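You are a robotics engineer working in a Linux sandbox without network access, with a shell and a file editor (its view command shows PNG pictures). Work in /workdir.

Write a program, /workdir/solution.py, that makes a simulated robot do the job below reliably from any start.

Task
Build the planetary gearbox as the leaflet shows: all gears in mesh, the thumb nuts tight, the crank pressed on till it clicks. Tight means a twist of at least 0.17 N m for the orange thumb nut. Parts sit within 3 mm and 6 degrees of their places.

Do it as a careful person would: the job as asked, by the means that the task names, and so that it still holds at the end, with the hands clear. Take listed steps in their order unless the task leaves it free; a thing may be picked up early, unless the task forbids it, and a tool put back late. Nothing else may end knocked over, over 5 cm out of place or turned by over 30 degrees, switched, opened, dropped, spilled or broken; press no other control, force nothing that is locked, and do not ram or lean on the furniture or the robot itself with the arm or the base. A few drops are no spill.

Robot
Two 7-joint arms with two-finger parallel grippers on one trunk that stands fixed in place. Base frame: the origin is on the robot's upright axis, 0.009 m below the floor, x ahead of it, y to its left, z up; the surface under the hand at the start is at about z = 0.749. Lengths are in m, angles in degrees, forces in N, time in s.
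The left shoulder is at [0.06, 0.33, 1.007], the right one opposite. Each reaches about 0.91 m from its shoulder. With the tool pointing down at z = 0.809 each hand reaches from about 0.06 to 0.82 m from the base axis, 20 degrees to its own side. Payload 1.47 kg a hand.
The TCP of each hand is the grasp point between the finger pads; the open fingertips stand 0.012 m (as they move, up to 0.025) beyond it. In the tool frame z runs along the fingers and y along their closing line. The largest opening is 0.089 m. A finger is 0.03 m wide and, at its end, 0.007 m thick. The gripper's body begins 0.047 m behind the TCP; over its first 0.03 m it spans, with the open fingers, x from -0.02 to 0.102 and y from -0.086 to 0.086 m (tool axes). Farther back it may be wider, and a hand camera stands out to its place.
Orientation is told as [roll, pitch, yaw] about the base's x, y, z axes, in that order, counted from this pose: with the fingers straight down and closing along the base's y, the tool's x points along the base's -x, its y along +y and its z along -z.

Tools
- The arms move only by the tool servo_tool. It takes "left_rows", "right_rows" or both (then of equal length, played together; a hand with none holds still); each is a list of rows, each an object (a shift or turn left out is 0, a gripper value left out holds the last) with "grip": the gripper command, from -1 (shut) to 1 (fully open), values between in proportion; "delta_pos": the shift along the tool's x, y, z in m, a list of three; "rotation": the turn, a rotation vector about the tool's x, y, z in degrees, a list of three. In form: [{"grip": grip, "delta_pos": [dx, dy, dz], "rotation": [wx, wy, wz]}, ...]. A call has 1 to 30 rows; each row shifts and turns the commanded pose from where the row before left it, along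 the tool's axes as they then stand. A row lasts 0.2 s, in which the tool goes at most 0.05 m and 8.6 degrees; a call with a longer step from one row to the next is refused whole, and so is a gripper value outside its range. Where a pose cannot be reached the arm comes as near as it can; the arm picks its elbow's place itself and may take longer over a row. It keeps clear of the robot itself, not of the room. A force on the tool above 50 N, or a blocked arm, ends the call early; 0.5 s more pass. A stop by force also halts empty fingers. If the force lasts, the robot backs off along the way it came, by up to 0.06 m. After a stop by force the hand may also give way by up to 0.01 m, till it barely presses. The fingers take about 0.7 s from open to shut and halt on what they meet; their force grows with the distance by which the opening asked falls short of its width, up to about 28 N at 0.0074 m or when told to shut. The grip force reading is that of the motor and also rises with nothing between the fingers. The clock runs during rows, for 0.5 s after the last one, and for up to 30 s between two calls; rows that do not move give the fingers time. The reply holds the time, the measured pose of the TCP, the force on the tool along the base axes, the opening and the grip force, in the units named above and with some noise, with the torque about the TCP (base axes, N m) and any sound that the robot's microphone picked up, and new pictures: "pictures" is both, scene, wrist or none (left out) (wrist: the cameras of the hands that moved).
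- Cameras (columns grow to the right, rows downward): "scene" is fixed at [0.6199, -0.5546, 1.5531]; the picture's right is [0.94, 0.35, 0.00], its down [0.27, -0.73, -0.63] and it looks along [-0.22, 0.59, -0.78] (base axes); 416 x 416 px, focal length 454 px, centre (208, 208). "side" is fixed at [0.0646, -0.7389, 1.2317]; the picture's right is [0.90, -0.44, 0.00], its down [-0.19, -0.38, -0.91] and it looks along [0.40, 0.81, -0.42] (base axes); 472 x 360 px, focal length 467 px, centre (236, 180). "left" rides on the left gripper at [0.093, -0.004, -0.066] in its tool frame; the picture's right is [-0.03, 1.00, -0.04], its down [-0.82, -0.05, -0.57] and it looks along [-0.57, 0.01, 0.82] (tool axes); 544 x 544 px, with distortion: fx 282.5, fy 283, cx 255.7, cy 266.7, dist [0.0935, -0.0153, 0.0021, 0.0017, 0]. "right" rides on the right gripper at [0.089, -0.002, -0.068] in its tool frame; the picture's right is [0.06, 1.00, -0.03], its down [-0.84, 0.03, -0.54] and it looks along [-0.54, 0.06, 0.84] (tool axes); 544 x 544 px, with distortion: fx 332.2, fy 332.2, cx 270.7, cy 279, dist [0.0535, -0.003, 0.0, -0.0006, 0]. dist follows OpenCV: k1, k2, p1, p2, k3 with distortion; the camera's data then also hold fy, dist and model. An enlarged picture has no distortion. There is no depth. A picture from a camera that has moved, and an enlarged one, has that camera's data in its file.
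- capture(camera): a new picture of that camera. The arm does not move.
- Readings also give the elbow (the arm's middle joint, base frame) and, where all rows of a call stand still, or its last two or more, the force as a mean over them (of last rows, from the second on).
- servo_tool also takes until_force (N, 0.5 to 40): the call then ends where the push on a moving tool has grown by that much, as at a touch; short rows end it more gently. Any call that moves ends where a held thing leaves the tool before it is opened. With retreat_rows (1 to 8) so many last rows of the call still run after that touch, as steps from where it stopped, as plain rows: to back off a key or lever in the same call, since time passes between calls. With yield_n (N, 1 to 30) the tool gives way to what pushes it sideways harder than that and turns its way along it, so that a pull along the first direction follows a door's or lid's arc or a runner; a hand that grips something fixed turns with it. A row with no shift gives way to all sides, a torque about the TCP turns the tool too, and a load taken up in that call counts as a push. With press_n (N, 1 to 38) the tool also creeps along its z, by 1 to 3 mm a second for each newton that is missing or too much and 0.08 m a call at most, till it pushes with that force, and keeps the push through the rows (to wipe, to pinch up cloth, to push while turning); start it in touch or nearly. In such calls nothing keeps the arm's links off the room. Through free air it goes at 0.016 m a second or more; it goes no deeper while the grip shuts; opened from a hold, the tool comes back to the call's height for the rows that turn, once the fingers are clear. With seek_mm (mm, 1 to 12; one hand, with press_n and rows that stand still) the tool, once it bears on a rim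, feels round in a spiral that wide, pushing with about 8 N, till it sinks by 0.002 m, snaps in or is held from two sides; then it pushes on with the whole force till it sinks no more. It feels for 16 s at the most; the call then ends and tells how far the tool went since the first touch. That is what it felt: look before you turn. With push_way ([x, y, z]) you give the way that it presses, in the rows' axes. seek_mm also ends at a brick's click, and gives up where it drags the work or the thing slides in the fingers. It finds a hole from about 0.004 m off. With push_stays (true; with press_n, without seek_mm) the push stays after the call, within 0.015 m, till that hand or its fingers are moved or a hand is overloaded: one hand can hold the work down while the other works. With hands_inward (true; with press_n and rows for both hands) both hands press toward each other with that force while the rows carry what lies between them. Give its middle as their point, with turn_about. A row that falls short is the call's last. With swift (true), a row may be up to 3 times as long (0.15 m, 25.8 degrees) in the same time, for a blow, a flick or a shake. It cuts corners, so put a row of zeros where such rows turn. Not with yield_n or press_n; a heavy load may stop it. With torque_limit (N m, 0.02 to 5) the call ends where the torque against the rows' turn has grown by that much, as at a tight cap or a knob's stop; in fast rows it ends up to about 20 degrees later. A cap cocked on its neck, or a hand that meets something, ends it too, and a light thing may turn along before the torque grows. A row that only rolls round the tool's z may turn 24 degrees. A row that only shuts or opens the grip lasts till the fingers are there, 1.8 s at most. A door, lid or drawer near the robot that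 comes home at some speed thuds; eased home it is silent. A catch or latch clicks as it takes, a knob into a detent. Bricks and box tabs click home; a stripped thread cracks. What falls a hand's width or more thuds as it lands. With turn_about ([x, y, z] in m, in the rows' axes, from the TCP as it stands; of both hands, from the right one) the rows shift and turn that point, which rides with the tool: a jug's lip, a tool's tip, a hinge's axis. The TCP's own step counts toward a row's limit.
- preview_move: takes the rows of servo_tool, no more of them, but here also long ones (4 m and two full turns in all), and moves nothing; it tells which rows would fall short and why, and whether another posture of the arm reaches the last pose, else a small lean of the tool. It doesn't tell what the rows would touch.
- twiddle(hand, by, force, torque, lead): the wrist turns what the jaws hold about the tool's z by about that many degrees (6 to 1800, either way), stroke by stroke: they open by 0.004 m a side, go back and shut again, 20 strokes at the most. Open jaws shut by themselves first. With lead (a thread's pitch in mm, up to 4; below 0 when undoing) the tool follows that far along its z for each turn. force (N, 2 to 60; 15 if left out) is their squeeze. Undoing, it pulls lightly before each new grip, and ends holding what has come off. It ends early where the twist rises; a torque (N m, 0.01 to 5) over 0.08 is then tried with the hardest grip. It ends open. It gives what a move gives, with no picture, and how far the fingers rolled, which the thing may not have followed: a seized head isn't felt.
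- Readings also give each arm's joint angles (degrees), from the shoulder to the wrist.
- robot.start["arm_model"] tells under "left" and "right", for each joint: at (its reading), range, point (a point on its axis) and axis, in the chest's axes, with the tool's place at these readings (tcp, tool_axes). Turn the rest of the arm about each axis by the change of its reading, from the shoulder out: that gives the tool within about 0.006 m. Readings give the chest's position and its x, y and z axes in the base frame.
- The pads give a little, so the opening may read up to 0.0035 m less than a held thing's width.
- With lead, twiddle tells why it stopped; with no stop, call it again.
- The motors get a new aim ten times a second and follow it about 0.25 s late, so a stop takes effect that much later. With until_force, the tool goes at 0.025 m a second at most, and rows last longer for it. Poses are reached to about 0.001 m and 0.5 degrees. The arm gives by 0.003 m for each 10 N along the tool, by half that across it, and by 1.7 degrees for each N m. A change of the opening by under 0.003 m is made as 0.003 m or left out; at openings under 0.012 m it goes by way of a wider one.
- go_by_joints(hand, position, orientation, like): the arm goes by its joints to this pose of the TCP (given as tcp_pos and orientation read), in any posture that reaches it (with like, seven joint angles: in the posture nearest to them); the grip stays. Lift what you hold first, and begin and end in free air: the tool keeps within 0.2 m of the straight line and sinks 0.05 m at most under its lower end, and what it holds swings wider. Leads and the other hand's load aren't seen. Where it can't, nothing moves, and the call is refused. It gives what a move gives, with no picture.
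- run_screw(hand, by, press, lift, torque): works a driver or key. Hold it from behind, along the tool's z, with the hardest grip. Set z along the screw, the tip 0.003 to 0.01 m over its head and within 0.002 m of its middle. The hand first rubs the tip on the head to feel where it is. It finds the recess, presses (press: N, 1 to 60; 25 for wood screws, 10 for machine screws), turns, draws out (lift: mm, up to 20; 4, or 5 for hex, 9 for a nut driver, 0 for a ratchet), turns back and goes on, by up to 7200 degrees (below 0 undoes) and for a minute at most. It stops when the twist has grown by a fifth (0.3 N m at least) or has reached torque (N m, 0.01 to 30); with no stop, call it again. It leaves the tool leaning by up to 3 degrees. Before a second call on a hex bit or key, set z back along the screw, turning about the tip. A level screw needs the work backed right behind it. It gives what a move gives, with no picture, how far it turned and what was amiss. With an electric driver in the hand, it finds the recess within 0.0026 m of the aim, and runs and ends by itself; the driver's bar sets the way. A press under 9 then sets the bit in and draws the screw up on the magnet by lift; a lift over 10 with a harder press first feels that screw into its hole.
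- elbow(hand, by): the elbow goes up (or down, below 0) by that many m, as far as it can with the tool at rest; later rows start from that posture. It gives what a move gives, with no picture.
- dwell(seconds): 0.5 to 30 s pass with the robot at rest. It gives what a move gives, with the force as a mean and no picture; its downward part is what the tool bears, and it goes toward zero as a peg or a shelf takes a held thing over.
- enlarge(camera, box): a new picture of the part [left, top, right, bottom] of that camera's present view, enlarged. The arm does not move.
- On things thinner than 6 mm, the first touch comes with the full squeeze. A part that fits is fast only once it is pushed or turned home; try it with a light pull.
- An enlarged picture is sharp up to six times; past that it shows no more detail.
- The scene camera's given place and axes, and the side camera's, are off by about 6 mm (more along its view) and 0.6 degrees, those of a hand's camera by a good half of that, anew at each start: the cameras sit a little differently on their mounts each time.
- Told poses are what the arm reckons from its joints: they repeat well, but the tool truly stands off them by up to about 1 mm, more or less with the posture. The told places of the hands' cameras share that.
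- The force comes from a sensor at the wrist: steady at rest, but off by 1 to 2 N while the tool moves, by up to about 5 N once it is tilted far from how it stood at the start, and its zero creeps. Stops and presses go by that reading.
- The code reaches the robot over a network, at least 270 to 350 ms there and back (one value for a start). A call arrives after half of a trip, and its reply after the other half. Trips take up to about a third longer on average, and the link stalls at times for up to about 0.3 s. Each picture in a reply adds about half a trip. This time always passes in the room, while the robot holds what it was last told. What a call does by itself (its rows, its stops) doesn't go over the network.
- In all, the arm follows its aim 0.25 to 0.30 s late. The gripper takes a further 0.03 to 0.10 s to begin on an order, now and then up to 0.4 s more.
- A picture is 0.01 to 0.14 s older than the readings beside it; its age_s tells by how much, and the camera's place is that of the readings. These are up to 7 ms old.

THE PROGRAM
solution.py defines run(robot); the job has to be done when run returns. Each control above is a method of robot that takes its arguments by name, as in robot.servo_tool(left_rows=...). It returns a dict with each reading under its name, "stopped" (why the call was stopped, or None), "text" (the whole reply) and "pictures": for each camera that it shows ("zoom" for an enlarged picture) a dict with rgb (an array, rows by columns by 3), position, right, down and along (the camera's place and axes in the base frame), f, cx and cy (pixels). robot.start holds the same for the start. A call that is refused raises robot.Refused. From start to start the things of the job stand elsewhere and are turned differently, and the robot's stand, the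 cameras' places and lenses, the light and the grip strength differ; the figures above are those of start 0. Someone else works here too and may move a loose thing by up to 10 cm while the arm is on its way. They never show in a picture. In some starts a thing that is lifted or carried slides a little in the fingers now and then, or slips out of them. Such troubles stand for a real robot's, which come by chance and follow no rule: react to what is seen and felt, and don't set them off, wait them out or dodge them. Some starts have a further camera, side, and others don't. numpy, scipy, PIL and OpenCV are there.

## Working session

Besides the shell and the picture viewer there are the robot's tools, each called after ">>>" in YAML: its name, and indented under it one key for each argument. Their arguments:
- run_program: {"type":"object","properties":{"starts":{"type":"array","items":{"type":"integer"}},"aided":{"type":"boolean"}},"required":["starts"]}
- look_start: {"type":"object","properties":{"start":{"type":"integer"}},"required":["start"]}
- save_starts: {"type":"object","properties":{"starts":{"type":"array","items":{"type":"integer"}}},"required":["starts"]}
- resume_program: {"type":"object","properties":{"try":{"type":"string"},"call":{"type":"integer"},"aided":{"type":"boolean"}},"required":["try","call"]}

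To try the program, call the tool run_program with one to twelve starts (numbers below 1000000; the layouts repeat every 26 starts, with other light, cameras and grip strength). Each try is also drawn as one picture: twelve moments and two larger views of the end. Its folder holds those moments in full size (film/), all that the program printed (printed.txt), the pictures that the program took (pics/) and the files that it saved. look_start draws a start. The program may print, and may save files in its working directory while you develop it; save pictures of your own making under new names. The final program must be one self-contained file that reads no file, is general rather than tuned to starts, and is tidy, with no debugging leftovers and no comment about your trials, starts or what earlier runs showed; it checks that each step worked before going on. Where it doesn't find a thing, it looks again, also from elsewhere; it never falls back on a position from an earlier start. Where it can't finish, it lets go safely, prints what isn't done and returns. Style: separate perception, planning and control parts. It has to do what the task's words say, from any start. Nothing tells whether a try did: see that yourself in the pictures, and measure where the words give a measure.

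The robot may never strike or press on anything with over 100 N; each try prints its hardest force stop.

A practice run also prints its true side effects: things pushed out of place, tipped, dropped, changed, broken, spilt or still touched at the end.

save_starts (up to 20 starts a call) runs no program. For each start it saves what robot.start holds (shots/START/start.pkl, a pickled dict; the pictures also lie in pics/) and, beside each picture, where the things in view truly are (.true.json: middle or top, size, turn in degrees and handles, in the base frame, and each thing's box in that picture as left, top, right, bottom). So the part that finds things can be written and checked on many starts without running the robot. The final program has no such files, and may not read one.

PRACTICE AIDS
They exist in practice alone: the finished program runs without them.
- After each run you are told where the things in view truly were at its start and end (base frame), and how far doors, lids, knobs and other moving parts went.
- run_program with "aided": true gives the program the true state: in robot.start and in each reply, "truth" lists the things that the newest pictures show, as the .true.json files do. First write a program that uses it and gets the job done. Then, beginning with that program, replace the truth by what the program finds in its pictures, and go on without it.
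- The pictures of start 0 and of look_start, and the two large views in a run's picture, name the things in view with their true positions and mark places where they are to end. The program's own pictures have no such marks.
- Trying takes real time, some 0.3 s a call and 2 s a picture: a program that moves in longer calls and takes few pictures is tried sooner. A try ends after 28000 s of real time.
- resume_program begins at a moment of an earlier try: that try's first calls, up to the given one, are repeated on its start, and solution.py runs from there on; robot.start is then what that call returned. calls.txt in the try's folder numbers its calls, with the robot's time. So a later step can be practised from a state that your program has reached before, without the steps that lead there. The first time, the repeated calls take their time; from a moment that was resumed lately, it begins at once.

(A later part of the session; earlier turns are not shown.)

>>> run_program:
  starts: [18,19,20,21,22,23,24,25,28,37,41,38]

```text
start 18: the program ran to its end; ended at 1301 s after 705 calls; force stops 0; side effects: none; picture: runs/042_start18/film.png
truly, at the start (base frame, m): gearbox base middle [0.428, 0.048, 0.781], turned -175.0 degrees; red bearing middle [0.6, 0.05, 0.747], turned -109.0 degrees; red bearing middle [0.298, -0.055, 0.747], turned 130.0 degrees; red bearing middle [0.301, 0.014, 0.747], turned 40.0 degrees; red bearing middle [0.376, -0.131, 0.747], turned -41.0 degrees; red bearing middle [0.338, -0.361, 0.747], turned 32.0 degrees; planet carrier middle [0.658, 0.125, 0.753], turned 1.0 degrees; ring gear middle [0.435, 0.245, 0.755], turned -96.0 degrees; planet gear middle [0.677, 0.234, 0.756], turned -113.0 degrees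; planet gear middle [0.297, 0.333, 0.756], turned -124.0 degrees; planet gear middle [0.653, -0.204, 0.756], turned 49.0 degrees; sun gear middle [0.677, -0.104, 0.771], turned 103.0 degrees; three-armed bridge middle [0.534, -0.142, 0.748], turned -120.0 degrees; white spacer middle [0.511, -0.323, 0.752], turned 13.0 degrees; white spacer middle [0.33, -0.307, 0.752], turned -159.0 degrees; white spacer middle [0.348, -0.108, 0.752], turned -23.0 degrees
truly, at the end (base frame, m): gearbox base middle [0.425, 0.048, 0.781], turned -177.0 degrees; red bearing middle [0.426, 0.048, 0.761], turned -116.0 degrees; red bearing middle [0.425, 0.048, 0.807], turned 124.0 degrees; red bearing middle [0.457, 0.066, 0.771], turned 45.0 degrees; red bearing middle [0.394, 0.065, 0.771], turned -44.0 degrees; planet carrier middle [0.433, 0.052, 0.767], turned 31.0 degrees; ring gear middle [0.432, 0.052, 0.769], turned -57.0 degrees; planet gear middle [0.456, 0.066, 0.781], turned -111.0 degrees; planet gear middle [0.426, 0.012, 0.781], turned -113.0 degrees; planet gear middle [0.394, 0.065, 0.781], turned 39.0 degrees; sun gear middle [0.425, 0.048, 0.795], turned 9.0 degrees; three-armed bridge middle [0.44, 0.057, 0.804], turned -57.0 degrees; white spacer middle [0.485, 0.087, 0.79], turned 15.0 degrees; white spacer middle [0.43, -0.024, 0.79], turned -154.0 degrees; white spacer middle [0.362, 0.079, 0.79], turned -18.0 degrees; orange thumb nut middle [0.429, -0.023, 0.815], turned 12.0 degrees
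The gearbox is built.

start 19: the program ran to its end; ended at 1373 s after 886 calls; force stops 0; side effects: none; picture: runs/042_start19/film.png
truly, at the start (base frame, m): gearbox base middle [0.503, 0.02, 0.783], turned 174.0 degrees; red bearing middle [0.485, 0.23, 0.749], turned -91.0 degrees; red bearing middle [0.292, -0.01, 0.749], turned -145.0 degrees; red bearing middle [0.385, -0.138, 0.749], turned 71.0 degrees; red bearing middle [0.341, -0.111, 0.749], turned 124.0 degrees; red bearing middle [0.606, -0.243, 0.749], turned -141.0 degrees; planet carrier middle [0.595, 0.165, 0.755], turned -91.0 degrees; ring gear middle [0.376, 0.291, 0.757], turned 101.0 degrees; planet gear middle [0.488, 0.326, 0.758], turned -98.0 degrees; planet gear middle [0.578, 0.259, 0.758], turned -72.0 degrees; planet gear middle [0.714, 0.355, 0.758], turned 78.0 degrees; sun gear middle [0.59, -0.157, 0.773], turned -83.0 degrees; three-armed bridge middle [0.493, -0.171, 0.75], turned -74.0 degrees; white spacer middle [0.507, -0.35, 0.754], turned -12.0 degrees; white spacer middle [0.324, 0.082, 0.754], turned 10.0 degrees; white spacer middle [0.627, 0.023, 0.754], turned 62.0 degrees
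truly, at the end (base frame, m): gearbox base middle [0.499, 0.01, 0.783], turned 174.0 degrees; red bearing middle [0.473, 0.034, 0.773], turned -112.0 degrees; red bearing middle [0.534, 0.022, 0.773], turned -147.0 degrees; red bearing middle [0.492, -0.025, 0.773], turned 118.0 degrees; red bearing middle [0.499, 0.01, 0.763], turned 116.0 degrees; red bearing middle [0.606, -0.243, 0.749], turned -141.0 degrees; planet carrier middle [0.498, 0.001, 0.769], turned -101.0 degrees; ring gear middle [0.492, 0.015, 0.771], turned 54.0 degrees; planet gear middle [0.534, 0.022, 0.783], turned -85.0 degrees; planet gear middle [0.472, 0.034, 0.783], turned -57.0 degrees; planet gear middle [0.492, -0.025, 0.783], turned 96.0 degrees; sun gear middle [0.499, 0.011, 0.797], turned -42.0 degrees; three-armed bridge middle [0.493, -0.171, 0.75], turned -74.0 degrees; white spacer middle [0.507, -0.35, 0.754], turned -12.0 degrees; white spacer middle [0.324, 0.082, 0.754], turned 10.0 degrees; white spacer middle [0.627, 0.023, 0.754], turned 62.0 degrees
Stopped, because the sun gear is not home. Not built in: 1 x bearing, 1 x sun gear, 3 x spacer, 1 x bridge, 3 x thumb nut, 1 x crank.

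start 20: the program ran to its end; ended at 648 s after 419 calls; force stops 0; side effects: none; picture: runs/042_start20/film.png
truly, at the start (base frame, m): gearbox base middle [0.573, 0.044, 0.782], turned -98.0 degrees; red bearing middle [0.612, 0.367, 0.748], turned -25.0 degrees; red bearing middle [0.481, 0.104, 0.748], turned -105.0 degrees; red bearing middle [0.731, -0.071, 0.748], turned 133.0 degrees; red bearing middle [0.369, -0.135, 0.748], turned -146.0 degrees; red bearing middle [0.342, -0.049, 0.748], turned 114.0 degrees; planet carrier middle [0.77, 0.14, 0.754], turned -134.0 degrees; ring gear middle [0.509, 0.242, 0.757], turned -14.0 degrees; planet gear middle [0.753, 0.282, 0.757], turned -108.0 degrees; planet gear middle [0.881, 0.232, 0.757], turned -133.0 degrees; planet gear middle [0.677, 0.321, 0.757], turned -113.0 degrees; sun gear middle [0.535, -0.361, 0.773], turned -30.0 degrees; three-armed bridge middle [0.493, -0.158, 0.749], turned -113.0 degrees; white spacer middle [0.394, -0.228, 0.754], turned 78.0 degrees; white spacer middle [0.292, -0.198, 0.754], turned 65.0 degrees; white spacer middle [0.37, -0.094, 0.754], turned 25.0 degrees
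truly, at the end (base frame, m): gearbox base middle [0.573, 0.044, 0.782], turned -98.0 degrees; red bearing middle [0.573, 0.044, 0.762], turned -26.0 degrees; red bearing middle [0.481, 0.104, 0.748], turned -105.0 degrees; red bearing middle [0.731, -0.071, 0.748], turned 133.0 degrees; red bearing middle [0.642, -0.143, 0.762], turned -158.0 degrees; red bearing middle [0.621, -0.084, 0.759], turned 140.0 degrees; planet carrier middle [0.647, -0.116, 0.754], turned -101.0 degrees; ring gear middle [0.509, 0.242, 0.757], turned -14.0 degrees; planet gear middle [0.753, 0.282, 0.757], turned -108.0 degrees; planet gear middle [0.881, 0.232, 0.757], turned -133.0 degrees; planet gear middle [0.677, 0.321, 0.757], turned -113.0 degrees; sun gear middle [0.535, -0.361, 0.773], turned -30.0 degrees; three-armed bridge middle [0.493, -0.158, 0.749], turned -113.0 degrees; white spacer middle [0.394, -0.228, 0.754], turned 78.0 degrees; white spacer middle [0.292, -0.198, 0.754], turned 65.0 degrees; white spacer middle [0.37, -0.094, 0.754], turned 25.0 degrees
Stopped, because the bearing sits badly in the fingers. Not built in: 3 x bearing, 1 x ring gear, 3 x planet gear, 1 x sun gear, 3 x spacer, 1 x bridge, 3 x thumb nut, 1 x crank.

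start 21: the program ran to its end; ended at 1488 s after 802 calls; force stops 0; side effects: none; picture: runs/042_start21/film.png
truly, at the start (base frame, m): gearbox base middle [0.644, 0.195, 0.779], turned -97.0 degrees; red bearing middle [0.656, 0.387, 0.745], turned -10.0 degrees; red bearing middle [0.556, 0.349, 0.745], turned 125.0 degrees; red bearing middle [0.496, 0.114, 0.745], turned 59.0 degrees; red bearing middle [0.423, -0.008, 0.745], turned -24.0 degrees; red bearing middle [0.487, -0.181, 0.745], turned 174.0 degrees; planet carrier middle [0.747, 0.322, 0.751], turned -55.0 degrees; ring gear middle [0.545, 0.448, 0.754], turned 82.0 degrees; planet gear middle [0.669, -0.224, 0.754], turned -121.0 degrees; planet gear middle [0.792, 0.186, 0.754], turned 154.0 degrees; planet gear middle [0.72, 0.0, 0.754], turned -143.0 degrees; sun gear middle [0.758, 0.089, 0.77], turned -159.0 degrees; three-armed bridge middle [0.558, 0.01, 0.746], turned -105.0 degrees; white spacer middle [0.681, 0.459, 0.751], turned 51.0 degrees; white spacer middle [0.474, 0.196, 0.751], turned -22.0 degrees; white spacer middle [0.771, 0.495, 0.751], turned -107.0 degrees
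truly, at the end (base frame, m): gearbox base middle [0.641, 0.199, 0.779], turned -100.0 degrees; red bearing middle [0.631, 0.234, 0.769], turned -19.0 degrees; red bearing middle [0.615, 0.174, 0.769], turned 101.0 degrees; red bearing middle [0.675, 0.19, 0.769], turned 93.0 degrees; red bearing middle [0.641, 0.2, 0.759], turned -23.0 degrees; red bearing middle [0.641, 0.199, 0.805], turned 177.0 degrees; planet carrier middle [0.649, 0.197, 0.766], turned -15.0 degrees; ring gear middle [0.637, 0.207, 0.768], turned 20.0 degrees; planet gear middle [0.676, 0.191, 0.779], turned -124.0 degrees; planet gear middle [0.631, 0.234, 0.779], turned 147.0 degrees; planet gear middle [0.615, 0.173, 0.779], turned -155.0 degrees; sun gear middle [0.641, 0.199, 0.793], turned -157.0 degrees; three-armed bridge middle [0.659, 0.196, 0.802], turned -100.0 degrees; white spacer middle [0.617, 0.266, 0.789], turned 54.0 degrees; white spacer middle [0.594, 0.145, 0.789], turned -25.0 degrees; orange thumb nut middle [0.595, 0.145, 0.813], turned 117.0 degrees
The gearbox is built.

start 22: the program ran to its end; ended at 1159 s after 657 calls; force stops 1, the hardest at 50 N; side effects: none; picture: runs/042_start22/film.png
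truly, at the start (base frame, m): gearbox base middle [0.551, 0.061, 0.785], turned -99.0 degrees; red bearing middle [0.384, 0.107, 0.751], turned 170.0 degrees; red bearing middle [0.445, 0.351, 0.751], turned -137.0 degrees; red bearing middle [0.469, -0.081, 0.751], turned 165.0 degrees; red bearing middle [0.358, -0.346, 0.751], turned -137.0 degrees; red bearing middle [0.372, 0.045, 0.751], turned 84.0 degrees; planet carrier middle [0.6, 0.208, 0.757], turned -97.0 degrees; ring gear middle [0.475, 0.242, 0.76], turned -79.0 degrees; planet gear middle [0.601, 0.299, 0.76], turned -103.0 degrees; planet gear middle [0.664, -0.069, 0.76], turned -87.0 degrees; planet gear middle [0.662, 0.305, 0.76], turned -143.0 degrees; sun gear middle [0.713, -0.148, 0.776], turned 10.0 degrees; three-armed bridge middle [0.584, -0.208, 0.753], turned -101.0 degrees; white spacer middle [0.334, 0.174, 0.757], turned 37.0 degrees; white spacer middle [0.597, 0.372, 0.757], turned 44.0 degrees; white spacer middle [0.397, -0.089, 0.757], turned -107.0 degrees
truly, at the end (base frame, m): gearbox base middle [0.547, 0.062, 0.785], turned -101.0 degrees; red bearing middle [0.583, 0.056, 0.775], turned 170.0 degrees; red bearing middle [0.525, 0.033, 0.775], turned -144.0 degrees; red bearing middle [0.535, 0.095, 0.775], turned 162.0 degrees; red bearing middle [0.547, 0.061, 0.811], turned -133.0 degrees; red bearing middle [0.547, 0.061, 0.765], turned 80.0 degrees; planet carrier middle [0.542, 0.054, 0.772], turned -129.0 degrees; ring gear middle [0.555, 0.06, 0.774], turned -101.0 degrees; planet gear middle [0.582, 0.056, 0.786], turned -104.0 degrees; planet gear middle [0.525, 0.034, 0.786], turned -76.0 degrees; planet gear middle [0.535, 0.095, 0.786], turned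 -135.0 degrees; sun gear middle [0.547, 0.061, 0.8], turned 13.0 degrees; three-armed bridge middle [0.565, 0.058, 0.808], turned -101.0 degrees; white spacer middle [0.617, 0.048, 0.795], turned 42.0 degrees; white spacer middle [0.524, 0.128, 0.795], turned 45.0 degrees; white spacer middle [0.501, 0.008, 0.795], turned -106.0 degrees
The gearbox is built.

start 23: the program ran to its end; ended at 659 s after 367 calls; force stops 0; side effects: none; picture: runs/042_start23/film.png
truly, at the start (base frame, m): gearbox base middle [0.55, 0.148, 0.778], turned -105.0 degrees; red bearing middle [0.509, 0.026, 0.744], turned -27.0 degrees; red bearing middle [0.402, 0.139, 0.744], turned 33.0 degrees; red bearing middle [0.413, -0.007, 0.744], turned 164.0 degrees; red bearing middle [0.68, -0.078, 0.744], turned -138.0 degrees; red bearing middle [0.396, 0.243, 0.744], turned 39.0 degrees; planet carrier middle [0.641, 0.35, 0.75], turned -162.0 degrees; ring gear middle [0.503, 0.388, 0.753], turned -67.0 degrees; planet gear middle [0.679, -0.16, 0.753], turned -98.0 degrees; planet gear middle [0.464, 0.037, 0.753], turned -123.0 degrees; planet gear middle [0.631, 0.459, 0.753], turned 156.0 degrees; sun gear middle [0.775, -0.083, 0.769], turned -76.0 degrees; three-armed bridge middle [0.545, -0.07, 0.746], turned -85.0 degrees; white spacer middle [0.74, -0.176, 0.75], turned -16.0 degrees; white spacer middle [0.448, 0.485, 0.75], turned -35.0 degrees; white spacer middle [0.676, 0.261, 0.75], turned 93.0 degrees
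truly, at the end (base frame, m): gearbox base middle [0.497, 0.072, 0.784], turned -92.0 degrees; red bearing middle [0.509, 0.025, 0.745], turned -27.0 degrees; red bearing middle [0.402, 0.139, 0.744], turned 33.0 degrees; red bearing middle [0.612, 0.083, 0.744], turned 128.0 degrees; red bearing middle [0.68, -0.078, 0.744], turned -138.0 degrees; red bearing middle [0.398, 0.233, 0.744], turned 40.0 degrees; planet carrier middle [0.641, 0.35, 0.75], turned -162.0 degrees; ring gear middle [0.503, 0.388, 0.753], turned -67.0 degrees; planet gear middle [0.679, -0.16, 0.753], turned -98.0 degrees; planet gear middle [0.398, -0.032, 0.753], turned -155.0 degrees; planet gear middle [0.631, 0.459, 0.753], turned 156.0 degrees; sun gear middle [0.775, -0.083, 0.769], turned -76.0 degrees; three-armed bridge middle [0.588, -0.09, 0.746], turned -85.0 degrees; white spacer middle [0.74, -0.176, 0.75], turned -16.0 degrees; white spacer middle [0.448, 0.485, 0.75], turned -35.0 degrees; white spacer middle [0.676, 0.261, 0.75], turned 93.0 degrees
Stopped, because the bearing can not be got out of the gearbox. Not built in: 5 x bearing, 1 x planet carrier, 1 x ring gear, 3 x planet gear, 1 x sun gear, 3 x spacer, 1 x bridge, 3 x thumb nut, 1 x crank.

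start 24: the program ran to its end; ended at 1428 s after 751 calls; force stops 0; side effects: none; picture: runs/042_start24/film.png
truly, at the start (base frame, m): gearbox base middle [0.5, 0.051, 0.771], turned -92.0 degrees; red bearing middle [0.365, -0.004, 0.737], turned 90.0 degrees; red bearing middle [0.619, -0.093, 0.737], turned 26.0 degrees; red bearing middle [0.268, -0.301, 0.737], turned 60.0 degrees; red bearing middle [0.335, 0.109, 0.737], turned 110.0 degrees; red bearing middle [0.32, -0.324, 0.737], turned 73.0 degrees; planet carrier middle [0.625, 0.231, 0.743], turned -111.0 degrees; ring gear middle [0.382, 0.287, 0.746], turned -136.0 degrees; planet gear middle [0.65, 0.04, 0.746], turned -174.0 degrees; planet gear middle [0.582, 0.328, 0.746], turned -29.0 degrees; planet gear middle [0.692, 0.355, 0.746], turned 9.0 degrees; sun gear middle [0.533, -0.337, 0.762], turned -61.0 degrees; three-armed bridge middle [0.462, -0.206, 0.738], turned -90.0 degrees; white spacer middle [0.337, -0.059, 0.743], turned 18.0 degrees; white spacer middle [0.587, -0.152, 0.743], turned -149.0 degrees; white spacer middle [0.343, 0.07, 0.743], turned 82.0 degrees
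truly, at the end (base frame, m): gearbox base middle [0.499, 0.052, 0.771], turned -95.0 degrees; red bearing middle [0.535, 0.056, 0.761], turned 60.0 degrees; red bearing middle [0.485, 0.019, 0.761], turned -61.0 degrees; red bearing middle [0.499, 0.052, 0.751], turned 58.0 degrees; red bearing middle [0.478, 0.081, 0.761], turned 130.0 degrees; red bearing middle [0.499, 0.052, 0.797], turned 63.0 degrees; planet carrier middle [0.496, 0.043, 0.758], turned -114.0 degrees; ring gear middle [0.507, 0.051, 0.76], turned -95.0 degrees; planet gear middle [0.485, 0.019, 0.771], turned -178.0 degrees; planet gear middle [0.478, 0.081, 0.771], turned -29.0 degrees; planet gear middle [0.535, 0.056, 0.771], turned 1.0 degrees; sun gear middle [0.499, 0.052, 0.785], turned -62.0 degrees; three-armed bridge middle [0.516, 0.051, 0.794], turned -95.0 degrees; white spacer middle [0.57, 0.046, 0.781], turned 10.0 degrees; white spacer middle [0.469, 0.116, 0.781], turned -153.0 degrees; white spacer middle [0.458, -0.007, 0.781], turned 77.0 degrees
The gearbox is built.

start 25: the program ran to its end; ended at 1354 s after 738 calls; force stops 0; side effects: none; picture: runs/042_start25/film.png
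truly, at the start (base frame, m): gearbox base middle [0.554, -0.041, 0.774], turned -92.0 degrees; red bearing middle [0.33, 0.046, 0.74], turned -69.0 degrees; red bearing middle [0.482, 0.084, 0.74], turned -103.0 degrees; red bearing middle [0.408, -0.084, 0.74], turned 156.0 degrees; red bearing middle [0.412, -0.382, 0.74], turned -84.0 degrees; red bearing middle [0.723, -0.056, 0.74], turned 24.0 degrees; planet carrier middle [0.616, 0.118, 0.746], turned -54.0 degrees; ring gear middle [0.461, 0.169, 0.749], turned -87.0 degrees; planet gear middle [0.615, 0.294, 0.749], turned 123.0 degrees; planet gear middle [0.435, 0.051, 0.749], turned 0.0 degrees; planet gear middle [0.494, -0.419, 0.749], turned -80.0 degrees; sun gear middle [0.724, -0.003, 0.765], turned 151.0 degrees; three-armed bridge middle [0.564, -0.275, 0.741], turned -88.0 degrees; white spacer middle [0.366, -0.09, 0.746], turned -135.0 degrees; white spacer middle [0.408, -0.228, 0.746], turned 120.0 degrees; white spacer middle [0.375, -0.331, 0.746], turned 139.0 degrees
truly, at the end (base frame, m): gearbox base middle [0.554, -0.041, 0.774], turned -95.0 degrees; red bearing middle [0.554, -0.041, 0.754], turned -74.0 degrees; red bearing middle [0.59, -0.045, 0.764], turned -16.0 degrees; red bearing middle [0.539, -0.008, 0.764], turned 109.0 degrees; red bearing middle [0.533, -0.071, 0.764], turned -19.0 degrees; red bearing middle [0.553, -0.041, 0.8], turned 27.0 degrees; planet carrier middle [0.563, -0.042, 0.761], turned -5.0 degrees; ring gear middle [0.563, -0.042, 0.763], turned -95.0 degrees; planet gear middle [0.539, -0.009, 0.775], turned 117.0 degrees; planet gear middle [0.534, -0.07, 0.775], turned -2.0 degrees; planet gear middle [0.589, -0.044, 0.775], turned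 -92.0 degrees; sun gear middle [0.554, -0.041, 0.789], turned 157.0 degrees; three-armed bridge middle [0.571, -0.042, 0.797], turned -95.0 degrees; white spacer middle [0.523, 0.023, 0.784], turned 164.0 degrees; white spacer middle [0.513, -0.099, 0.784], turned 130.0 degrees; white spacer middle [0.624, -0.047, 0.784], turned -170.0 degrees
The gearbox is built.

start 28: the program ran to its end; ended at 1187 s after 664 calls; force stops 0; side effects: none; picture: runs/042_start28/film.png
truly, at the start (base frame, m): gearbox base middle [0.571, 0.063, 0.779], turned -94.0 degrees; red bearing middle [0.406, 0.14, 0.745], turned -174.0 degrees; red bearing middle [0.432, 0.259, 0.745], turned 124.0 degrees; red bearing middle [0.42, -0.109, 0.745], turned -120.0 degrees; red bearing middle [0.731, -0.049, 0.745], turned -104.0 degrees; red bearing middle [0.337, -0.179, 0.745], turned 168.0 degrees; planet carrier middle [0.683, 0.263, 0.751], turned -92.0 degrees; ring gear middle [0.563, 0.317, 0.754], turned -94.0 degrees; planet gear middle [0.512, 0.169, 0.754], turned 68.0 degrees; planet gear middle [0.419, -0.206, 0.754], turned -130.0 degrees; planet gear middle [0.668, 0.423, 0.754], turned 150.0 degrees; sun gear middle [0.395, -0.028, 0.77], turned -96.0 degrees; three-armed bridge middle [0.519, -0.101, 0.746], turned -93.0 degrees; white spacer middle [0.817, 0.374, 0.751], turned -72.0 degrees; white spacer middle [0.393, 0.033, 0.751], turned 128.0 degrees; white spacer middle [0.567, 0.41, 0.751], turned 64.0 degrees
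truly, at the end (base frame, m): gearbox base middle [0.57, 0.063, 0.779], turned -94.0 degrees; red bearing middle [0.552, 0.033, 0.769], turned -124.0 degrees; red bearing middle [0.554, 0.095, 0.769], turned 119.0 degrees; red bearing middle [0.571, 0.063, 0.759], turned -123.0 degrees; red bearing middle [0.57, 0.063, 0.805], turned -105.0 degrees; red bearing middle [0.607, 0.062, 0.769], turned 169.0 degrees; planet carrier middle [0.566, 0.055, 0.766], turned -122.0 degrees; ring gear middle [0.58, 0.062, 0.768], turned -94.0 degrees; planet gear middle [0.552, 0.033, 0.779], turned 49.0 degrees; planet gear middle [0.607, 0.062, 0.779], turned -134.0 degrees; planet gear middle [0.554, 0.094, 0.78], turned 166.0 degrees; sun gear middle [0.57, 0.063, 0.793], turned -95.0 degrees; three-armed bridge middle [0.588, 0.062, 0.802], turned -94.0 degrees; white spacer middle [0.641, 0.058, 0.788], turned -61.0 degrees; white spacer middle [0.54, 0.127, 0.788], turned 121.0 degrees; white spacer middle [0.531, 0.004, 0.788], turned 77.0 degrees
Stopped, because the thumb nut does not go in. Not built in: 3 x thumb nut, 1 x crank.

start 37: the program ran to its end; ended at 1350 s after 728 calls; force stops 0; side effects: none; picture: runs/042_start37/film.png
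truly, at the start (base frame, m): gearbox base middle [0.514, -0.178, 0.77], turned -93.0 degrees; red bearing middle [0.335, -0.089, 0.736], turned 17.0 degrees; red bearing middle [0.643, -0.069, 0.736], turned 51.0 degrees; red bearing middle [0.307, -0.391, 0.736], turned 85.0 degrees; red bearing middle [0.605, -0.417, 0.736], turned 21.0 degrees; red bearing middle [0.651, -0.212, 0.736], turned -129.0 degrees; planet carrier middle [0.589, -0.036, 0.741], turned -22.0 degrees; ring gear middle [0.429, 0.027, 0.744], turned 52.0 degrees; planet gear middle [0.479, 0.15, 0.745], turned 173.0 degrees; planet gear middle [0.287, -0.525, 0.745], turned 141.0 degrees; planet gear middle [0.31, -0.599, 0.745], turned 43.0 degrees; sun gear middle [0.31, -0.243, 0.76], turned 45.0 degrees; three-armed bridge middle [0.42, -0.473, 0.737], turned -117.0 degrees; white spacer middle [0.66, 0.12, 0.741], turned 39.0 degrees; white spacer middle [0.628, -0.523, 0.741], turned 83.0 degrees; white spacer middle [0.791, -0.111, 0.741], turned 88.0 degrees
truly, at the end (base frame, m): gearbox base middle [0.513, -0.179, 0.77], turned -93.0 degrees; red bearing middle [0.501, -0.146, 0.759], turned -55.0 degrees; red bearing middle [0.49, -0.207, 0.759], turned 43.0 degrees; red bearing middle [0.512, -0.179, 0.795], turned 79.0 degrees; red bearing middle [0.549, -0.186, 0.759], turned -21.0 degrees; red bearing middle [0.513, -0.179, 0.749], turned -132.0 degrees; planet carrier middle [0.522, -0.181, 0.756], turned -11.0 degrees; ring gear middle [0.509, -0.172, 0.758], turned 27.0 degrees; planet gear middle [0.549, -0.186, 0.77], turned 160.0 degrees; planet gear middle [0.49, -0.206, 0.77], turned 130.0 degrees; planet gear middle [0.501, -0.146, 0.77], turned 39.0 degrees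; sun gear middle [0.512, -0.179, 0.784], turned 45.0 degrees; three-armed bridge middle [0.53, -0.181, 0.792], turned -93.0 degrees; white spacer middle [0.481, -0.116, 0.779], turned 40.0 degrees; white spacer middle [0.474, -0.239, 0.779], turned 139.0 degrees; white spacer middle [0.583, -0.183, 0.779], turned 72.0 degrees
The gearbox is built.

start 41: the program ran to its end; ended at 1210 s after 668 calls; force stops 0; side effects: none; picture: runs/042_start41/film.png
truly, at the start (base frame, m): gearbox base middle [0.495, -0.021, 0.785], turned -109.0 degrees; red bearing middle [0.324, -0.248, 0.751], turned 16.0 degrees; red bearing middle [0.383, 0.17, 0.751], turned 86.0 degrees; red bearing middle [0.335, 0.194, 0.751], turned -5.0 degrees; red bearing middle [0.626, -0.199, 0.751], turned 84.0 degrees; red bearing middle [0.339, -0.353, 0.751], turned -146.0 degrees; planet carrier middle [0.629, 0.132, 0.757], turned 63.0 degrees; ring gear middle [0.437, 0.275, 0.759], turned -121.0 degrees; planet gear middle [0.667, 0.263, 0.76], turned -65.0 degrees; planet gear middle [0.669, -0.002, 0.76], turned -21.0 degrees; planet gear middle [0.54, 0.271, 0.76], turned 2.0 degrees; sun gear middle [0.635, -0.34, 0.775], turned 82.0 degrees; three-armed bridge middle [0.508, -0.282, 0.752], turned -77.0 degrees; white spacer middle [0.323, 0.03, 0.756], turned -3.0 degrees; white spacer middle [0.6, -0.249, 0.756], turned 9.0 degrees; white spacer middle [0.324, -0.173, 0.756], turned 25.0 degrees
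truly, at the end (base frame, m): gearbox base middle [0.494, -0.021, 0.785], turned -110.0 degrees; red bearing middle [0.491, 0.014, 0.775], turned 84.0 degrees; red bearing middle [0.494, -0.021, 0.765], turned 86.0 degrees; red bearing middle [0.465, -0.042, 0.775], turned 0.0 degrees; red bearing middle [0.527, -0.036, 0.775], turned 11.0 degrees; red bearing middle [0.494, -0.021, 0.811], turned -149.0 degrees; planet carrier middle [0.493, -0.012, 0.771], turned 96.0 degrees; ring gear middle [0.502, -0.024, 0.773], turned -110.0 degrees; planet gear middle [0.491, 0.014, 0.785], turned -69.0 degrees; planet gear middle [0.527, -0.036, 0.785], turned -40.0 degrees; planet gear middle [0.465, -0.042, 0.785], turned -10.0 degrees; sun gear middle [0.494, -0.021, 0.799], turned 96.0 degrees; three-armed bridge middle [0.51, -0.027, 0.808], turned -110.0 degrees; white spacer middle [0.561, -0.045, 0.794], turned -11.0 degrees; white spacer middle [0.482, 0.049, 0.794], turned 4.0 degrees; white spacer middle [0.44, -0.066, 0.794], turned 21.0 degrees
The gearbox is built.

start 38: the program ran to its end; ended at 1574 s after 948 calls; force stops 0; side effects: none; picture: runs/042_start38/film.png
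truly, at the start (base frame, m): gearbox base middle [0.577, 0.057, 0.778], turned -110.0 degrees; red bearing middle [0.445, 0.329, 0.744], turned 114.0 degrees; red bearing middle [0.458, 0.061, 0.744], turned 51.0 degrees; red bearing middle [0.392, 0.069, 0.744], turned -39.0 degrees; red bearing middle [0.32, -0.205, 0.744], turned -54.0 degrees; red bearing middle [0.721, -0.1, 0.744], turned -19.0 degrees; planet carrier middle [0.667, 0.192, 0.75], turned 116.0 degrees; ring gear middle [0.554, 0.274, 0.752], turned 153.0 degrees; planet gear middle [0.688, 0.322, 0.753], turned -132.0 degrees; planet gear middle [0.7, -0.01, 0.753], turned 9.0 degrees; planet gear middle [0.822, 0.237, 0.753], turned -96.0 degrees; sun gear middle [0.678, -0.073, 0.768], turned -101.0 degrees; three-armed bridge middle [0.481, -0.194, 0.745], turned -130.0 degrees; white spacer middle [0.435, 0.176, 0.749], turned 1.0 degrees; white spacer middle [0.559, -0.084, 0.749], turned -76.0 degrees; white spacer middle [0.382, -0.163, 0.749], turned -24.0 degrees
truly, at the end (base frame, m): gearbox base middle [0.579, 0.057, 0.778], turned -112.0 degrees; red bearing middle [0.548, 0.04, 0.768], turned 108.0 degrees; red bearing middle [0.61, 0.038, 0.768], turned -174.0 degrees; red bearing middle [0.58, 0.093, 0.768], turned -54.0 degrees; red bearing middle [0.579, 0.057, 0.758], turned -52.0 degrees; red bearing middle [0.579, 0.057, 0.804], turned -28.0 degrees; planet carrier middle [0.579, 0.066, 0.765], turned 89.0 degrees; ring gear middle [0.572, 0.052, 0.766], turned 128.0 degrees; planet gear middle [0.58, 0.093, 0.778], turned -124.0 degrees; planet gear middle [0.548, 0.04, 0.778], turned -2.0 degrees; planet gear middle [0.61, 0.038, 0.778], turned -94.0 degrees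; sun gear middle [0.578, 0.057, 0.792], turned -104.0 degrees; three-armed bridge middle [0.595, 0.051, 0.801], turned -112.0 degrees; white spacer middle [0.57, 0.128, 0.787], turned -6.0 degrees; white spacer middle [0.523, 0.014, 0.787], turned -72.0 degrees; white spacer middle [0.645, 0.03, 0.787], turned -39.0 degrees
The gearbox is built.
```

```bash
cd /workdir; dev/D 042 520
```

```text
start18 seated 19 705/1301 wall 3105 relays 1 | 165[2]:bearing is not between fingers as planned
start19 seated 9 886/1373 wall 3533 relays 0 | 412[9]:sun gear does not go in; 480[9]:sun gear does not go in; 540[9]:sun gear does not go in; 616[9]:sun gear does not go in; 684[9]:sun gear does not go in; 752[9]:sun gear does not go in; 818[9]:sun gear does not go in; 850[9]:sun gear does not go in; 885[9]:sun gear is not home
start20 seated 3 419/648 wall 890 relays 2 | 229[2]:bearing is not home; 250[2]:bearing is not home; 309[3]:bearing is not home; 327[3]:bearing sits badly in fingers; 344[3]:bearing does not go in; 354[3]:bearing sits badly in fingers; 364[3]:bearing sits badly in fingers; 374[3]:bearing sits badly in fingers; 384[3]:bearing sits badly in fingers; 394[3]:bearing sits badly in fingers; 404[3]:bearing sits badly in fingers; 414[3]:bearing sits badly in fingers
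start21 seated 19 802/1488 wall 3448 relays 8 | 748[18]:crank has left fingers
start22 seated 19 657/1159 wall 2720 relays 2 | 
start23 seated 0 367/658 wall 1221 relays 2 | 177[0]:bearing does not go in; 218[0]:bearing does not go in; 280[0]:bearing does not go in; 285[0]:bearing is not where it was; 314[0]:bearing has left fingers; 338[0]:planet gear is not where it was; 366[0]:bearing can not be got out of gearbox; 366[0]:bearing can not be got out of gearbox; 366[0]:bearing can not be got out of gearbox; 366[0]:bearing can not be got out of gearbox; 366[0]:bearing can not be got out of gearbox; 366[0]:bearing can not be got out of gearbox; 366[0]:bearing can not be got out of gearb
start24 seated 19 751/1428 wall 3357 relays 1 | 106[0]:arm stopped on its way; 227[3]:bearing is not home; 287[5]:ring gear sits badly in fingers; 357[8]:planet gear has left fingers
start25 seated 19 738/1354 wall 3115 relays 3 | 180[2]:bearing is not between fingers as planned; 224[3]:bearing is not between fingers as planned
start28 seated 15 664/1187 wall 2048 relays 2 | 255[4]:bearing is not between fingers as planned; 270[4]:bearing is not between fingers as planned; 528[15]:thumb nut is not where it was; 550[15]:thumb nut does not go in; 555[15]:thumb nut is not where it was; 575[15]:thumb nut does not go in; 592[15]:thumb nut does not go in; 609[15]:thumb nut does not go in; 614[15]:thumb nut is not where it was; 637[15]:thumb nut does not go in; 660[15]:thumb nut does not go in
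start37 seated 19 728/1350 wall 3302 relays 2 | 282[5]:ring gear has left fingers
start38 seated 19 948/1574 wall 3741 relays 4 | 293[4]:bearing is not where it was put; 463[9]:sun gear is not where it was; 748[16]:thumb nut does not go in
start41 seated 19 668/1210 wall 2966 relays 2 | 
```

```bash
cd /workdir && W=165 dev/L 042_23 0 145 "fit|CAL|SHIFT_PART|SETBACK|SURVEY_FROM|INSERT|left the" | grep -vE "s0\.[0-4]|fit bearing.*dy0.0 s(0.9|1)" | head -60
```

```text
2 SURVEY_FROM (400.0 130.0 1120.0 y-0.0 t20.0) [[0.5 0.1 1.2]
7 fit gearbox base (549.7 144.2 0.7 y103.6 t0.0) d [0.7 -5.3 0.7] dy-16.4 s0.68
8 fit planet gear (466.3 31.6 -5.4 y-2.5 t0.0) d [-0.2 -0.9 -5.4] dy-2.5 s0.93
9 fit thumb nut (430.4 88.4 -3.6 y3.7 t0.0) d [-1.6 0.4 -3.6] dy3.7 s0.94
10 fit bearing (415.1 -11.0 -1.6 y-2.5 t0.0) d [-0.4 -1.5 -1.6] dy0.0 s0.86
12 fit bearing (510.6 21.6 -0.4 y-11.1 t0.0) d [0.6 -0.4 -0.4] dy0.0 s0.84
15 SURVEY_FROM (620.0 130.0 371.0 y-0.0 t35.0) [[0.5 0.1 1.2]
20 fit crank (648.5 40.7 6.9 y26.6 t86.3) d [-4.3 -9.8 -3.1] dy26.6 s0.80
20 fit crank (679.9 56.7 5.1 y-153.2 t85.0) d [27.1 36.2 -4.9] dy-153.2 s0.50
21 fit spacer (677.3 254.1 -3.5 y-12.6 t0.0) d [-0.7 1.1 -3.5] dy0.0 s0.87
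21 SURVEY_FROM (620.0 400.0 371.0 y-0.0 t35.0) [[0.5 0.1 1.2]
26 fit planet gear (632.2 452.0 -4.0 y5.8 t0.0) d [-0.8 1. -4.] dy5.8 s0.91
28 fit planet carrier (650.0 346.0 -3.6 y77.9 t0.0) d [0.5 0. -3.6] dy-42.1 s0.99
29 SURVEY_FROM (400.0 400.0 371.0 y-0.0 t20.0) [[0.5 0.1 1.2]
34 fit ring gear (496.8 379.4 -4.2 y23.0 t0.0) d [0.3 -1.1 -4.2] dy23.0 s0.85
39 fit spacer (449.6 478.9 -4.1 y2.0 t0.0) d [-0.4 0.9 -4.1] dy-0.0 s0.83
40 SURVEY_FROM (400.0 -130.0 371.0 y-0.0 t20.0) [[0.5 0.1 1.2]
45 fit bridge (523.3 -73.4 -6.7 y4.8 t0.0) d [1.3 0.6 -6.7] dy4.8 s0.86
46 fit thumb nut (529.4 -268.1 -7.4 y-0.9 t0.0) d [1.4 -2.1 -7.4] dy-0.9 s0.90
47 fit thumb nut (530.2 -196.3 -8.8 y12.6 t0.0) d [0.7 -0.8 -8.8] dy12.6 s0.94
47 SURVEY_FROM (620.0 -130.0 371.0 y-0.0 t35.0) [[0.5 0.1 1.2]
52 fit planet gear (675.0 -161.9 -9.0 y22.0 t0.0) d [0. 0.6 -9.] dy-8.0 s0.83
53 fit sun gear (771.0 -85.4 -5.9 y13.9 t0.0) d [1.5 0.6 -5.9] dy13.9 s0.90
54 fit bearing (676.0 -80.2 -6.9 y7.6 t0.0) d [1. 1.3 -6.9] dy-0.0 s0.91
55 fit spacer (734.5 -178.3 -1.4 y16.8 t0.0) d [-0.5 0.7 -1.4] dy0.0 s0.91
55 SURVEY_FROM (620.0 -400.0 371.0 y-0.0 t35.0) [[0.5 0.1 1.2]
59 SURVEY_FROM (400.0 -400.0 371.0 y-0.0 t20.0) [[0.5 0.1 1.2]
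63 CALIBRATE right
67 fit bearing (506.4 25.9 -6.5 y-10.0 t0.0) d [-4.1 4.3 -6.1] dy-0.0 s0.92
74 fit bearing (507.2 23.8 -6.6 y-12.9 t0.0) d [-3.4 2.2 -6.2] dy-0.0 s0.93
78 fit bearing (509.4 23.9 -5.7 y-8.6 t0.0) d [-1.2 2.3 -5.3] dy-0.0 s0.98
80 fit bearing (510.5 26.1 -7.8 y-10.8 t0.0) d [-0. 4.4 -7.5] dy-0.0 s0.98
82 fit bearing (510.6 26.1 -6.3 y-3.7 t0.0) d [0.1 4.5 -5.9] dy-0.0 s0.93
82 CAL 8 [-0.9 -1.9 1.1] [0.13, -0.04, 0.03] [508.33, 25.76, 740.98] scatter 0.67
84 CALIBRATE left
90 fit bearing (507.0 21.7 -4.6 y-14.6 t0.0) d [-3.6 0.1 -4.3] dy-0.0 s0.92
92 fit bearing (508.7 20.8 -6.9 y-14.1 t0.0) d [-1.9 -0.8 -6.5] dy0.0 s0.88
98 fit bearing (510.3 29.7 -5.8 y-13.9 t0.0) d [-0.3 8. -5.4] dy-0.0 s0.99
100 fit bearing (510.3 28.9 -6.2 y-14.7 t0.0) d [-0.2 7.3 -5.8] dy-0.0 s0.97
100 CAL 8 [-1.9 -0.2 4.3] [-0.42, -0.27, 0.02] [507.68, 25.74, 740.37] scatter 1.36
109 fit bearing (411.2 -6.3 -9.4 y-5.9 t0.0) d [-3.9 4.7 -7.8] dy-0.0 s0.86
111 fit bearing (411.8 -6.1 -8.8 y-1.9 t0.0) d [-3.3 4.9 -7.2] dy-0.0 s0.99
113 fit bearing (411.3 -6.7 -8.5 y-0.0 t0.0) d [-3.8 4.3 -6.9] dy-0.0 s0.97
117 fit bearing (411.5 -6.7 -8.6 y-3.2 t0.0) d [-3.6 4.3 -7.1] dy-0.0 s1.00
117 CAL 8 [-0.1 0.3 0.] [0.1, 0.03, 0.09] [411.43, -6.61, 740.26] scatter 1.05
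117 fit gearbox base (553.2 143.2 0.0 y104.5 t0.0) d [3.5 -1. 0.] dy0.9 s0.70
117 fit planet gear (466.7 31.0 0.0 y-2.7 t0.0) d [0.4 -0.6 0.] dy-0.3 s0.88
117 fit bearing (414.8 -12.9 0.0 y4.7 t0.0) d [-0.3 -2. 0.] dy-0.0 s0.83
117 fit bearing (511.9 19.9 0.0 y-19.1 t0.0) d [1.4 -1.8 0.] dy0.0 s0.84
117 fit bearing (404.1 134.0 0.0 y-11.3 t0.0) d [0.1 0.1 0.] dy-0.0 s0.90
117 fit crank (649.0 40.0 10.9 y26.6 t87.4) d [0.6 -0.6 -0.4] dy-0.0 s0.69
117 fit spacer (678.4 255.8 0.0 y-11.5 t0.0) d [1.1 1.7 0.] dy0.0 s0.93
117 fit planet gear (632.7 452.8 0.0 y5.7 t0.0) d [0.5 0.8 0.] dy-0.1 s0.89
117 fit planet carrier (650.4 345.8 0.0 y77.9 t0.0) d [0.4 -0.2 0.] dy0.1 s0.85
117 fit ring gear (497.5 379.0 0.0 y22.9 t0.0) d [0.7 -0.4 0.] dy-0.1 s0.65
117 fit spacer (450.2 479.8 0.0 y7.9 t0.0) d [0.6 0.9 0.] dy-0.0 s0.79
117 fit bridge (526.4 -72.4 0.0 y4.8 t0.0) d [3.1 1. 0.] dy-0.0 s0.87
117 fit thumb nut (532.2 -267.4 -0.0 y-0.9 t0.0) d [2.8 0.8 -0.] dy-0.1 s0.90
117 fit thumb nut (532.9 -195.4 -0.0 y12.5 t0.0) d [2.7 0.9 -0.] dy-0.1 s0.95
117 fit planet gear (678.2 -161.0 -0.0 y21.9 t0.0) d [3.1 0.9 -0.] dy-0.1 s0.80
```

View /workdir/runs/042_start23/film.png

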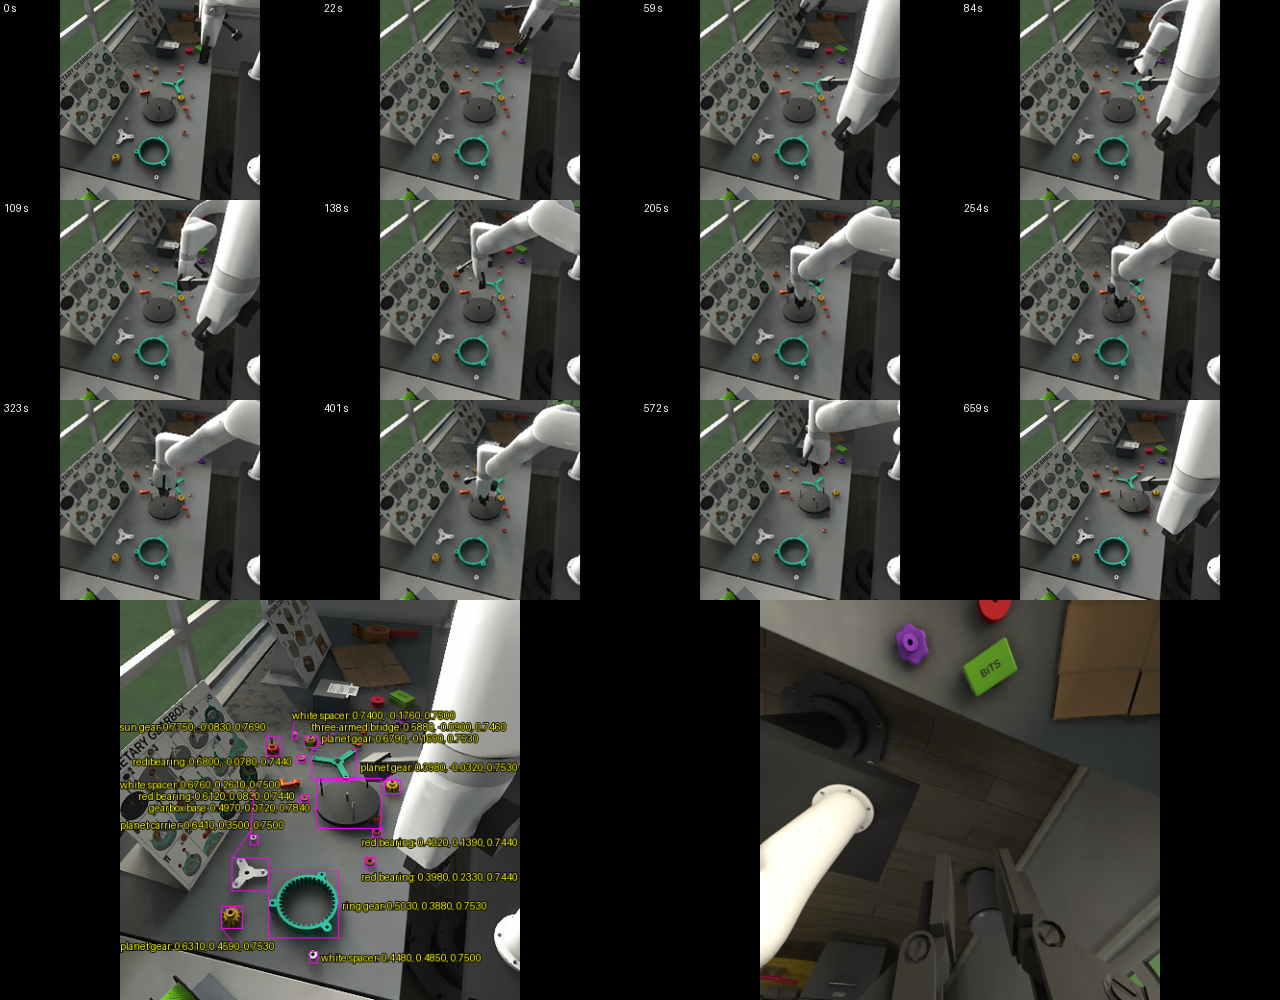

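```bash
cd /workdir && W=135 dev/L 042_23 165 182 | grep -v FIND_ | head -30; echo; W=135 dev/L 042_23 205 222 | grep -v FIND_ | head -30
```

```text
165 l 1 [546.7 145.7 65.] [-0.2 -1.4 48.1] F [-0.2 -0.2 -3.6] g22.0
166 fit bearing (545.7 146.7 42.3 y-0.6 t0.2) d [0.3 -0.1 0.6] dy0.0 s0.97
167 l 2 uf5 [547.1 147.7 65.8] [-0.3 -1.5 48.1] F [-0.1 0. -3.8] g22.0
168 l 27 uf2.2 [547.2 147.8 64.4] [-0.3 -1.5 48.1] F [-0.5 0.2 -0.8] g22.0 @4: TOUCH
169 l 25 uf2.2 [547.2 147.8 64.4] [-0.3 -1.5 48.1] F [-0.1 0. -0.3] g22.0 @2: TOUCH
169 SUNK 26.9
170 l 1 [546.6 148.1 65.] [-0.2 -1.4 48.1] F [-0.2 0.1 -4.1] g22.0
171 fit bearing (545.2 149.2 43.0 y-2.8 t0.7) d [0. 0.2 1.2] dy-0.0 s0.96
172 l 2 uf5 [550.2 146.3 65.2] [-0.1 -2.1 50.1] F [-0.2 0. -3.9] g22.0
173 l 27 uf2.2 [550.9 145.8 64.5] [-0.1 -2.1 50.1] F [-0.2 0.1 -0.6] g22.0 @5: TOUCH
174 l 26 uf2.2 [550.9 145.8 64.5] [-0.1 -2.1 50.1] F [0.1 0.4 -0.2] g22.0 @3: TOUCH
174 SUNK 27.6
175 l 1 [550.3 146.3 64.6] [-0.1 -2.1 50.1] F [0.3 0.1 -3.9] g22.0
176 fit bearing (548.4 147.2 43.0 y-1.7 t0.4) d [-0.1 0.4 1.] dy0.0 s0.96
177 l 7 [550.2 146.4 120.3] [-0.2 -2.2 50.1] F [0.2 0.1 -3.8] g22.0
177 SETBACK the bearing does not go in
177 SET_DOWN
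178 l 8 [416.4 -13.4 52.1] [-0.4 -2.4 56.6] F [0.3 0.2 -0.9] g22.0
179 l 13 uf3 [416.7 -13.9 26.7] [-0.4 -2.4 56.6] F [0.1 0.1 -0.1] g22.0 @13: TOUCH
179 LET_GO 0.0070
180 l 1 [416.7 -13.9 26.7] [-0.4 -2.4 56.6] F [0. 0.2 -0.3] g28.4
180 PLACE seat:bearing[546.9 148.2 14.3] None
180 FETCH seat:bearing[546.9 148.2 14.3]
180 PICK bearing(397.9 238.6 0.0 y-6.4 t0.0) T(L c2.8 open36 goal(546.9 148.2 14.3 y-0.6 t0.0)) (397.9 238.6 0.0 y-6.4 t0.0)
181 l 29 [403.4 162.5 100.4] [0.3 0.3 -110.9] F [0.5 0.2 -0.4] g28.4
182 l 4 [401.5 188.4 104.4] [0.1 0. -81.4] F [-0.3 0. -0.5] g28.4

205 l 2 uf5 [529.9 129.8 69.4] [0.2 -1.3 -72.9] F [-0.1 0.1 -0.6] g21.6
206 l 29 uf2.2 [530.3 129.7 66.5] [0.2 -1.3 -72.9] F [0.3 0.3 -0.3] g21.6 @5: TOUCH
207 l 27 uf2.2 [530.4 129.6 66.5] [0.2 -1.3 -72.9] F [0.1 0.4 -0.1] g21.6 @3: TOUCH
207 SUNK 29.6
208 l 1 [530.4 129.7 68.4] [0.2 -1.3 -72.9] F [0.1 0.1 -0.6] g21.6
209 fit bearing (532.2 131.0 46.2 y-0.6 t0.1) d [0.3 -0.2 0.5] dy-0.0 s0.95
210 l 2 uf5 [531. 130.8 69.2] [0.2 -1.3 -72.9] F [0.2 0. -0.6] g21.6
211 l 29 uf2.2 [531.2 130.9 66.4] [0.2 -1.3 -72.9] F [0.2 0. -0.1] g21.6 @5: TOUCH
212 l 27 uf2.2 [531.3 130.8 66.4] [0.2 -1.3 -72.9] F [0.1 0.2 -0.3] g21.6 @3: TOUCH
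212 SUNK 29.5
213 l 1 [531.2 130.8 68.2] [0.2 -1.3 -72.9] F [0.1 0. -0.2] g21.6
214 fit bearing (533.0 132.2 46.4 y2.6 t0.2) d [0.3 -0.2 0.9] dy0.0 s0.95
215 l 2 uf5 [530.8 128.3 68.1] [0.2 -1.3 -76.2] F [0.4 0.3 -0.2] g21.6
216 l 29 uf2.2 [531.1 128.3 66.5] [0.2 -1.3 -76.2] F [0.3 -0.1 -0.1] g21.6 @5: TOUCH
217 l 27 uf2.2 [531.2 128.3 66.5] [0.2 -1.2 -76.2] F [-0.1 -0.2 0.] g21.6 @3: TOUCH
217 SUNK 29.9
218 l 7 [530.7 128.1 118.2] [0.2 -1.2 -76.2] F [0. 0.2 -0.5] g21.6
218 SETBACK the bearing does not go in
218 SET_DOWN
219 l 6 [395.5 236.7 51.5] [0.1 -1. -81.7] F [0.1 0. -0.4] g21.6
220 l 13 uf3 [396.1 236.2 27.] [0.7 -1.4 -81.8] F [0. 0.1 -0.3] g21.6 @13: TOUCH
220 LET_GO 0.0070
221 l 1 [396.1 236.3 27.] [0.7 -1.4 -81.8] F [0.1 -0.1 -0.2] g28.8
221 PLACE seat:bearing[532.5 130.8 14.3] None
221 FETCH seat:bearing[532.5 130.8 14.3]
221 PICK bearing(415.1 -13.3 0.0 y4.8 t0.0) T(L c2.8 open36 goal(532.5 130.8 14.3 y-8.9 t0.0)) (415.1 -13.3 0.0 y4.8 t0.0)
222 l 16 [365.7 -11.9 104.3] [0.2 -0.1 -175.] F [0. 0.1 -0.5] g28.8
```

```bash
cd /workdir && grep -h " CAL " runs/042*/log.txt | awk '{print $NF}' | tr '\n' ' '; grep -c " CAL " runs/042*/log.txt | sed 's/runs.042_//; s/.log.txt//' | tr '\n' ' '; echo; W=135 dev/L 042_20 0 235 "CAL |SEATED|SETBACK|SUNK"; grep -h " CAL " runs/042_start{19,28}/log.txt
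```

```text
0.64 0.94 1.30 0.81 1.03 1.52 0.49 0.51 0.71 1.05 0.64 0.48 0.67 1.36 1.05 0.44 0.51 0.62 0.64 1.49 0.51 1.04 0.76 0.77 0.94 0.78 0.79 0.46 start18:2 start19:3 start20:3 start21:2 start22:2 start23:3 start24:2 start25:2 start28:3 start37:2 start38:2 start41:2 
92 CAL 7 [-3.2 -0.6 1.] [0.18, -0.24, 0.33] [481.62, 104.24, 744.5] scatter 1.52
109 CAL 8 [0.6 0.5 -0.8] [0.06, -0.15, -0.18] [341.97, -48.78, 744.92] scatter 0.49
127 CAL 8 [-3.7 -1.8 2.8] [0.03, 0.27, 0.06] [481.39, 104.31, 744.82] scatter 0.51
142 SUNK 23.7
165 SEATED bearing [0.1 -0.7 0.2] t0.5
189 SUNK -0.3
193 SEATED planet carrier [0.2 -0.7 -0.2] t0.2
209 SUNK 7.5
229 SETBACK the bearing is not home
86/124 CAL 7 [ 0.6 -3.1  1.7] [-0.12, -0.29, -0.28] [606.39, -243.41, 744.36] scatter 1.30
103/155 CAL 8 [-0.2  0.3 -0.5] [0.0, 0.04, 0.06] [292.68, -10.49, 745.07] scatter 0.81
121/192 CAL 8 [-2.8  1.1 -4.8] [0.2, 0.12, -0.06] [340.86, -111.42, 746.17] scatter 1.03
90/133 CAL 7 [-1.3 -1.6  6.1] [0.56, -0.12, -0.23] [405.4, 139.92, 741.11] scatter 1.49
107/165 CAL 8 [-0.2  0.2 -0.4] [-0.04, 0.04, 0.19] [420.03, -108.71, 741.55] scatter 0.51
124/200 CAL 8 [ 1.8  2.8 -1.6] [0.19, -0.32, -0.14] [420.18, -108.97, 741.85] scatter 1.04
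```

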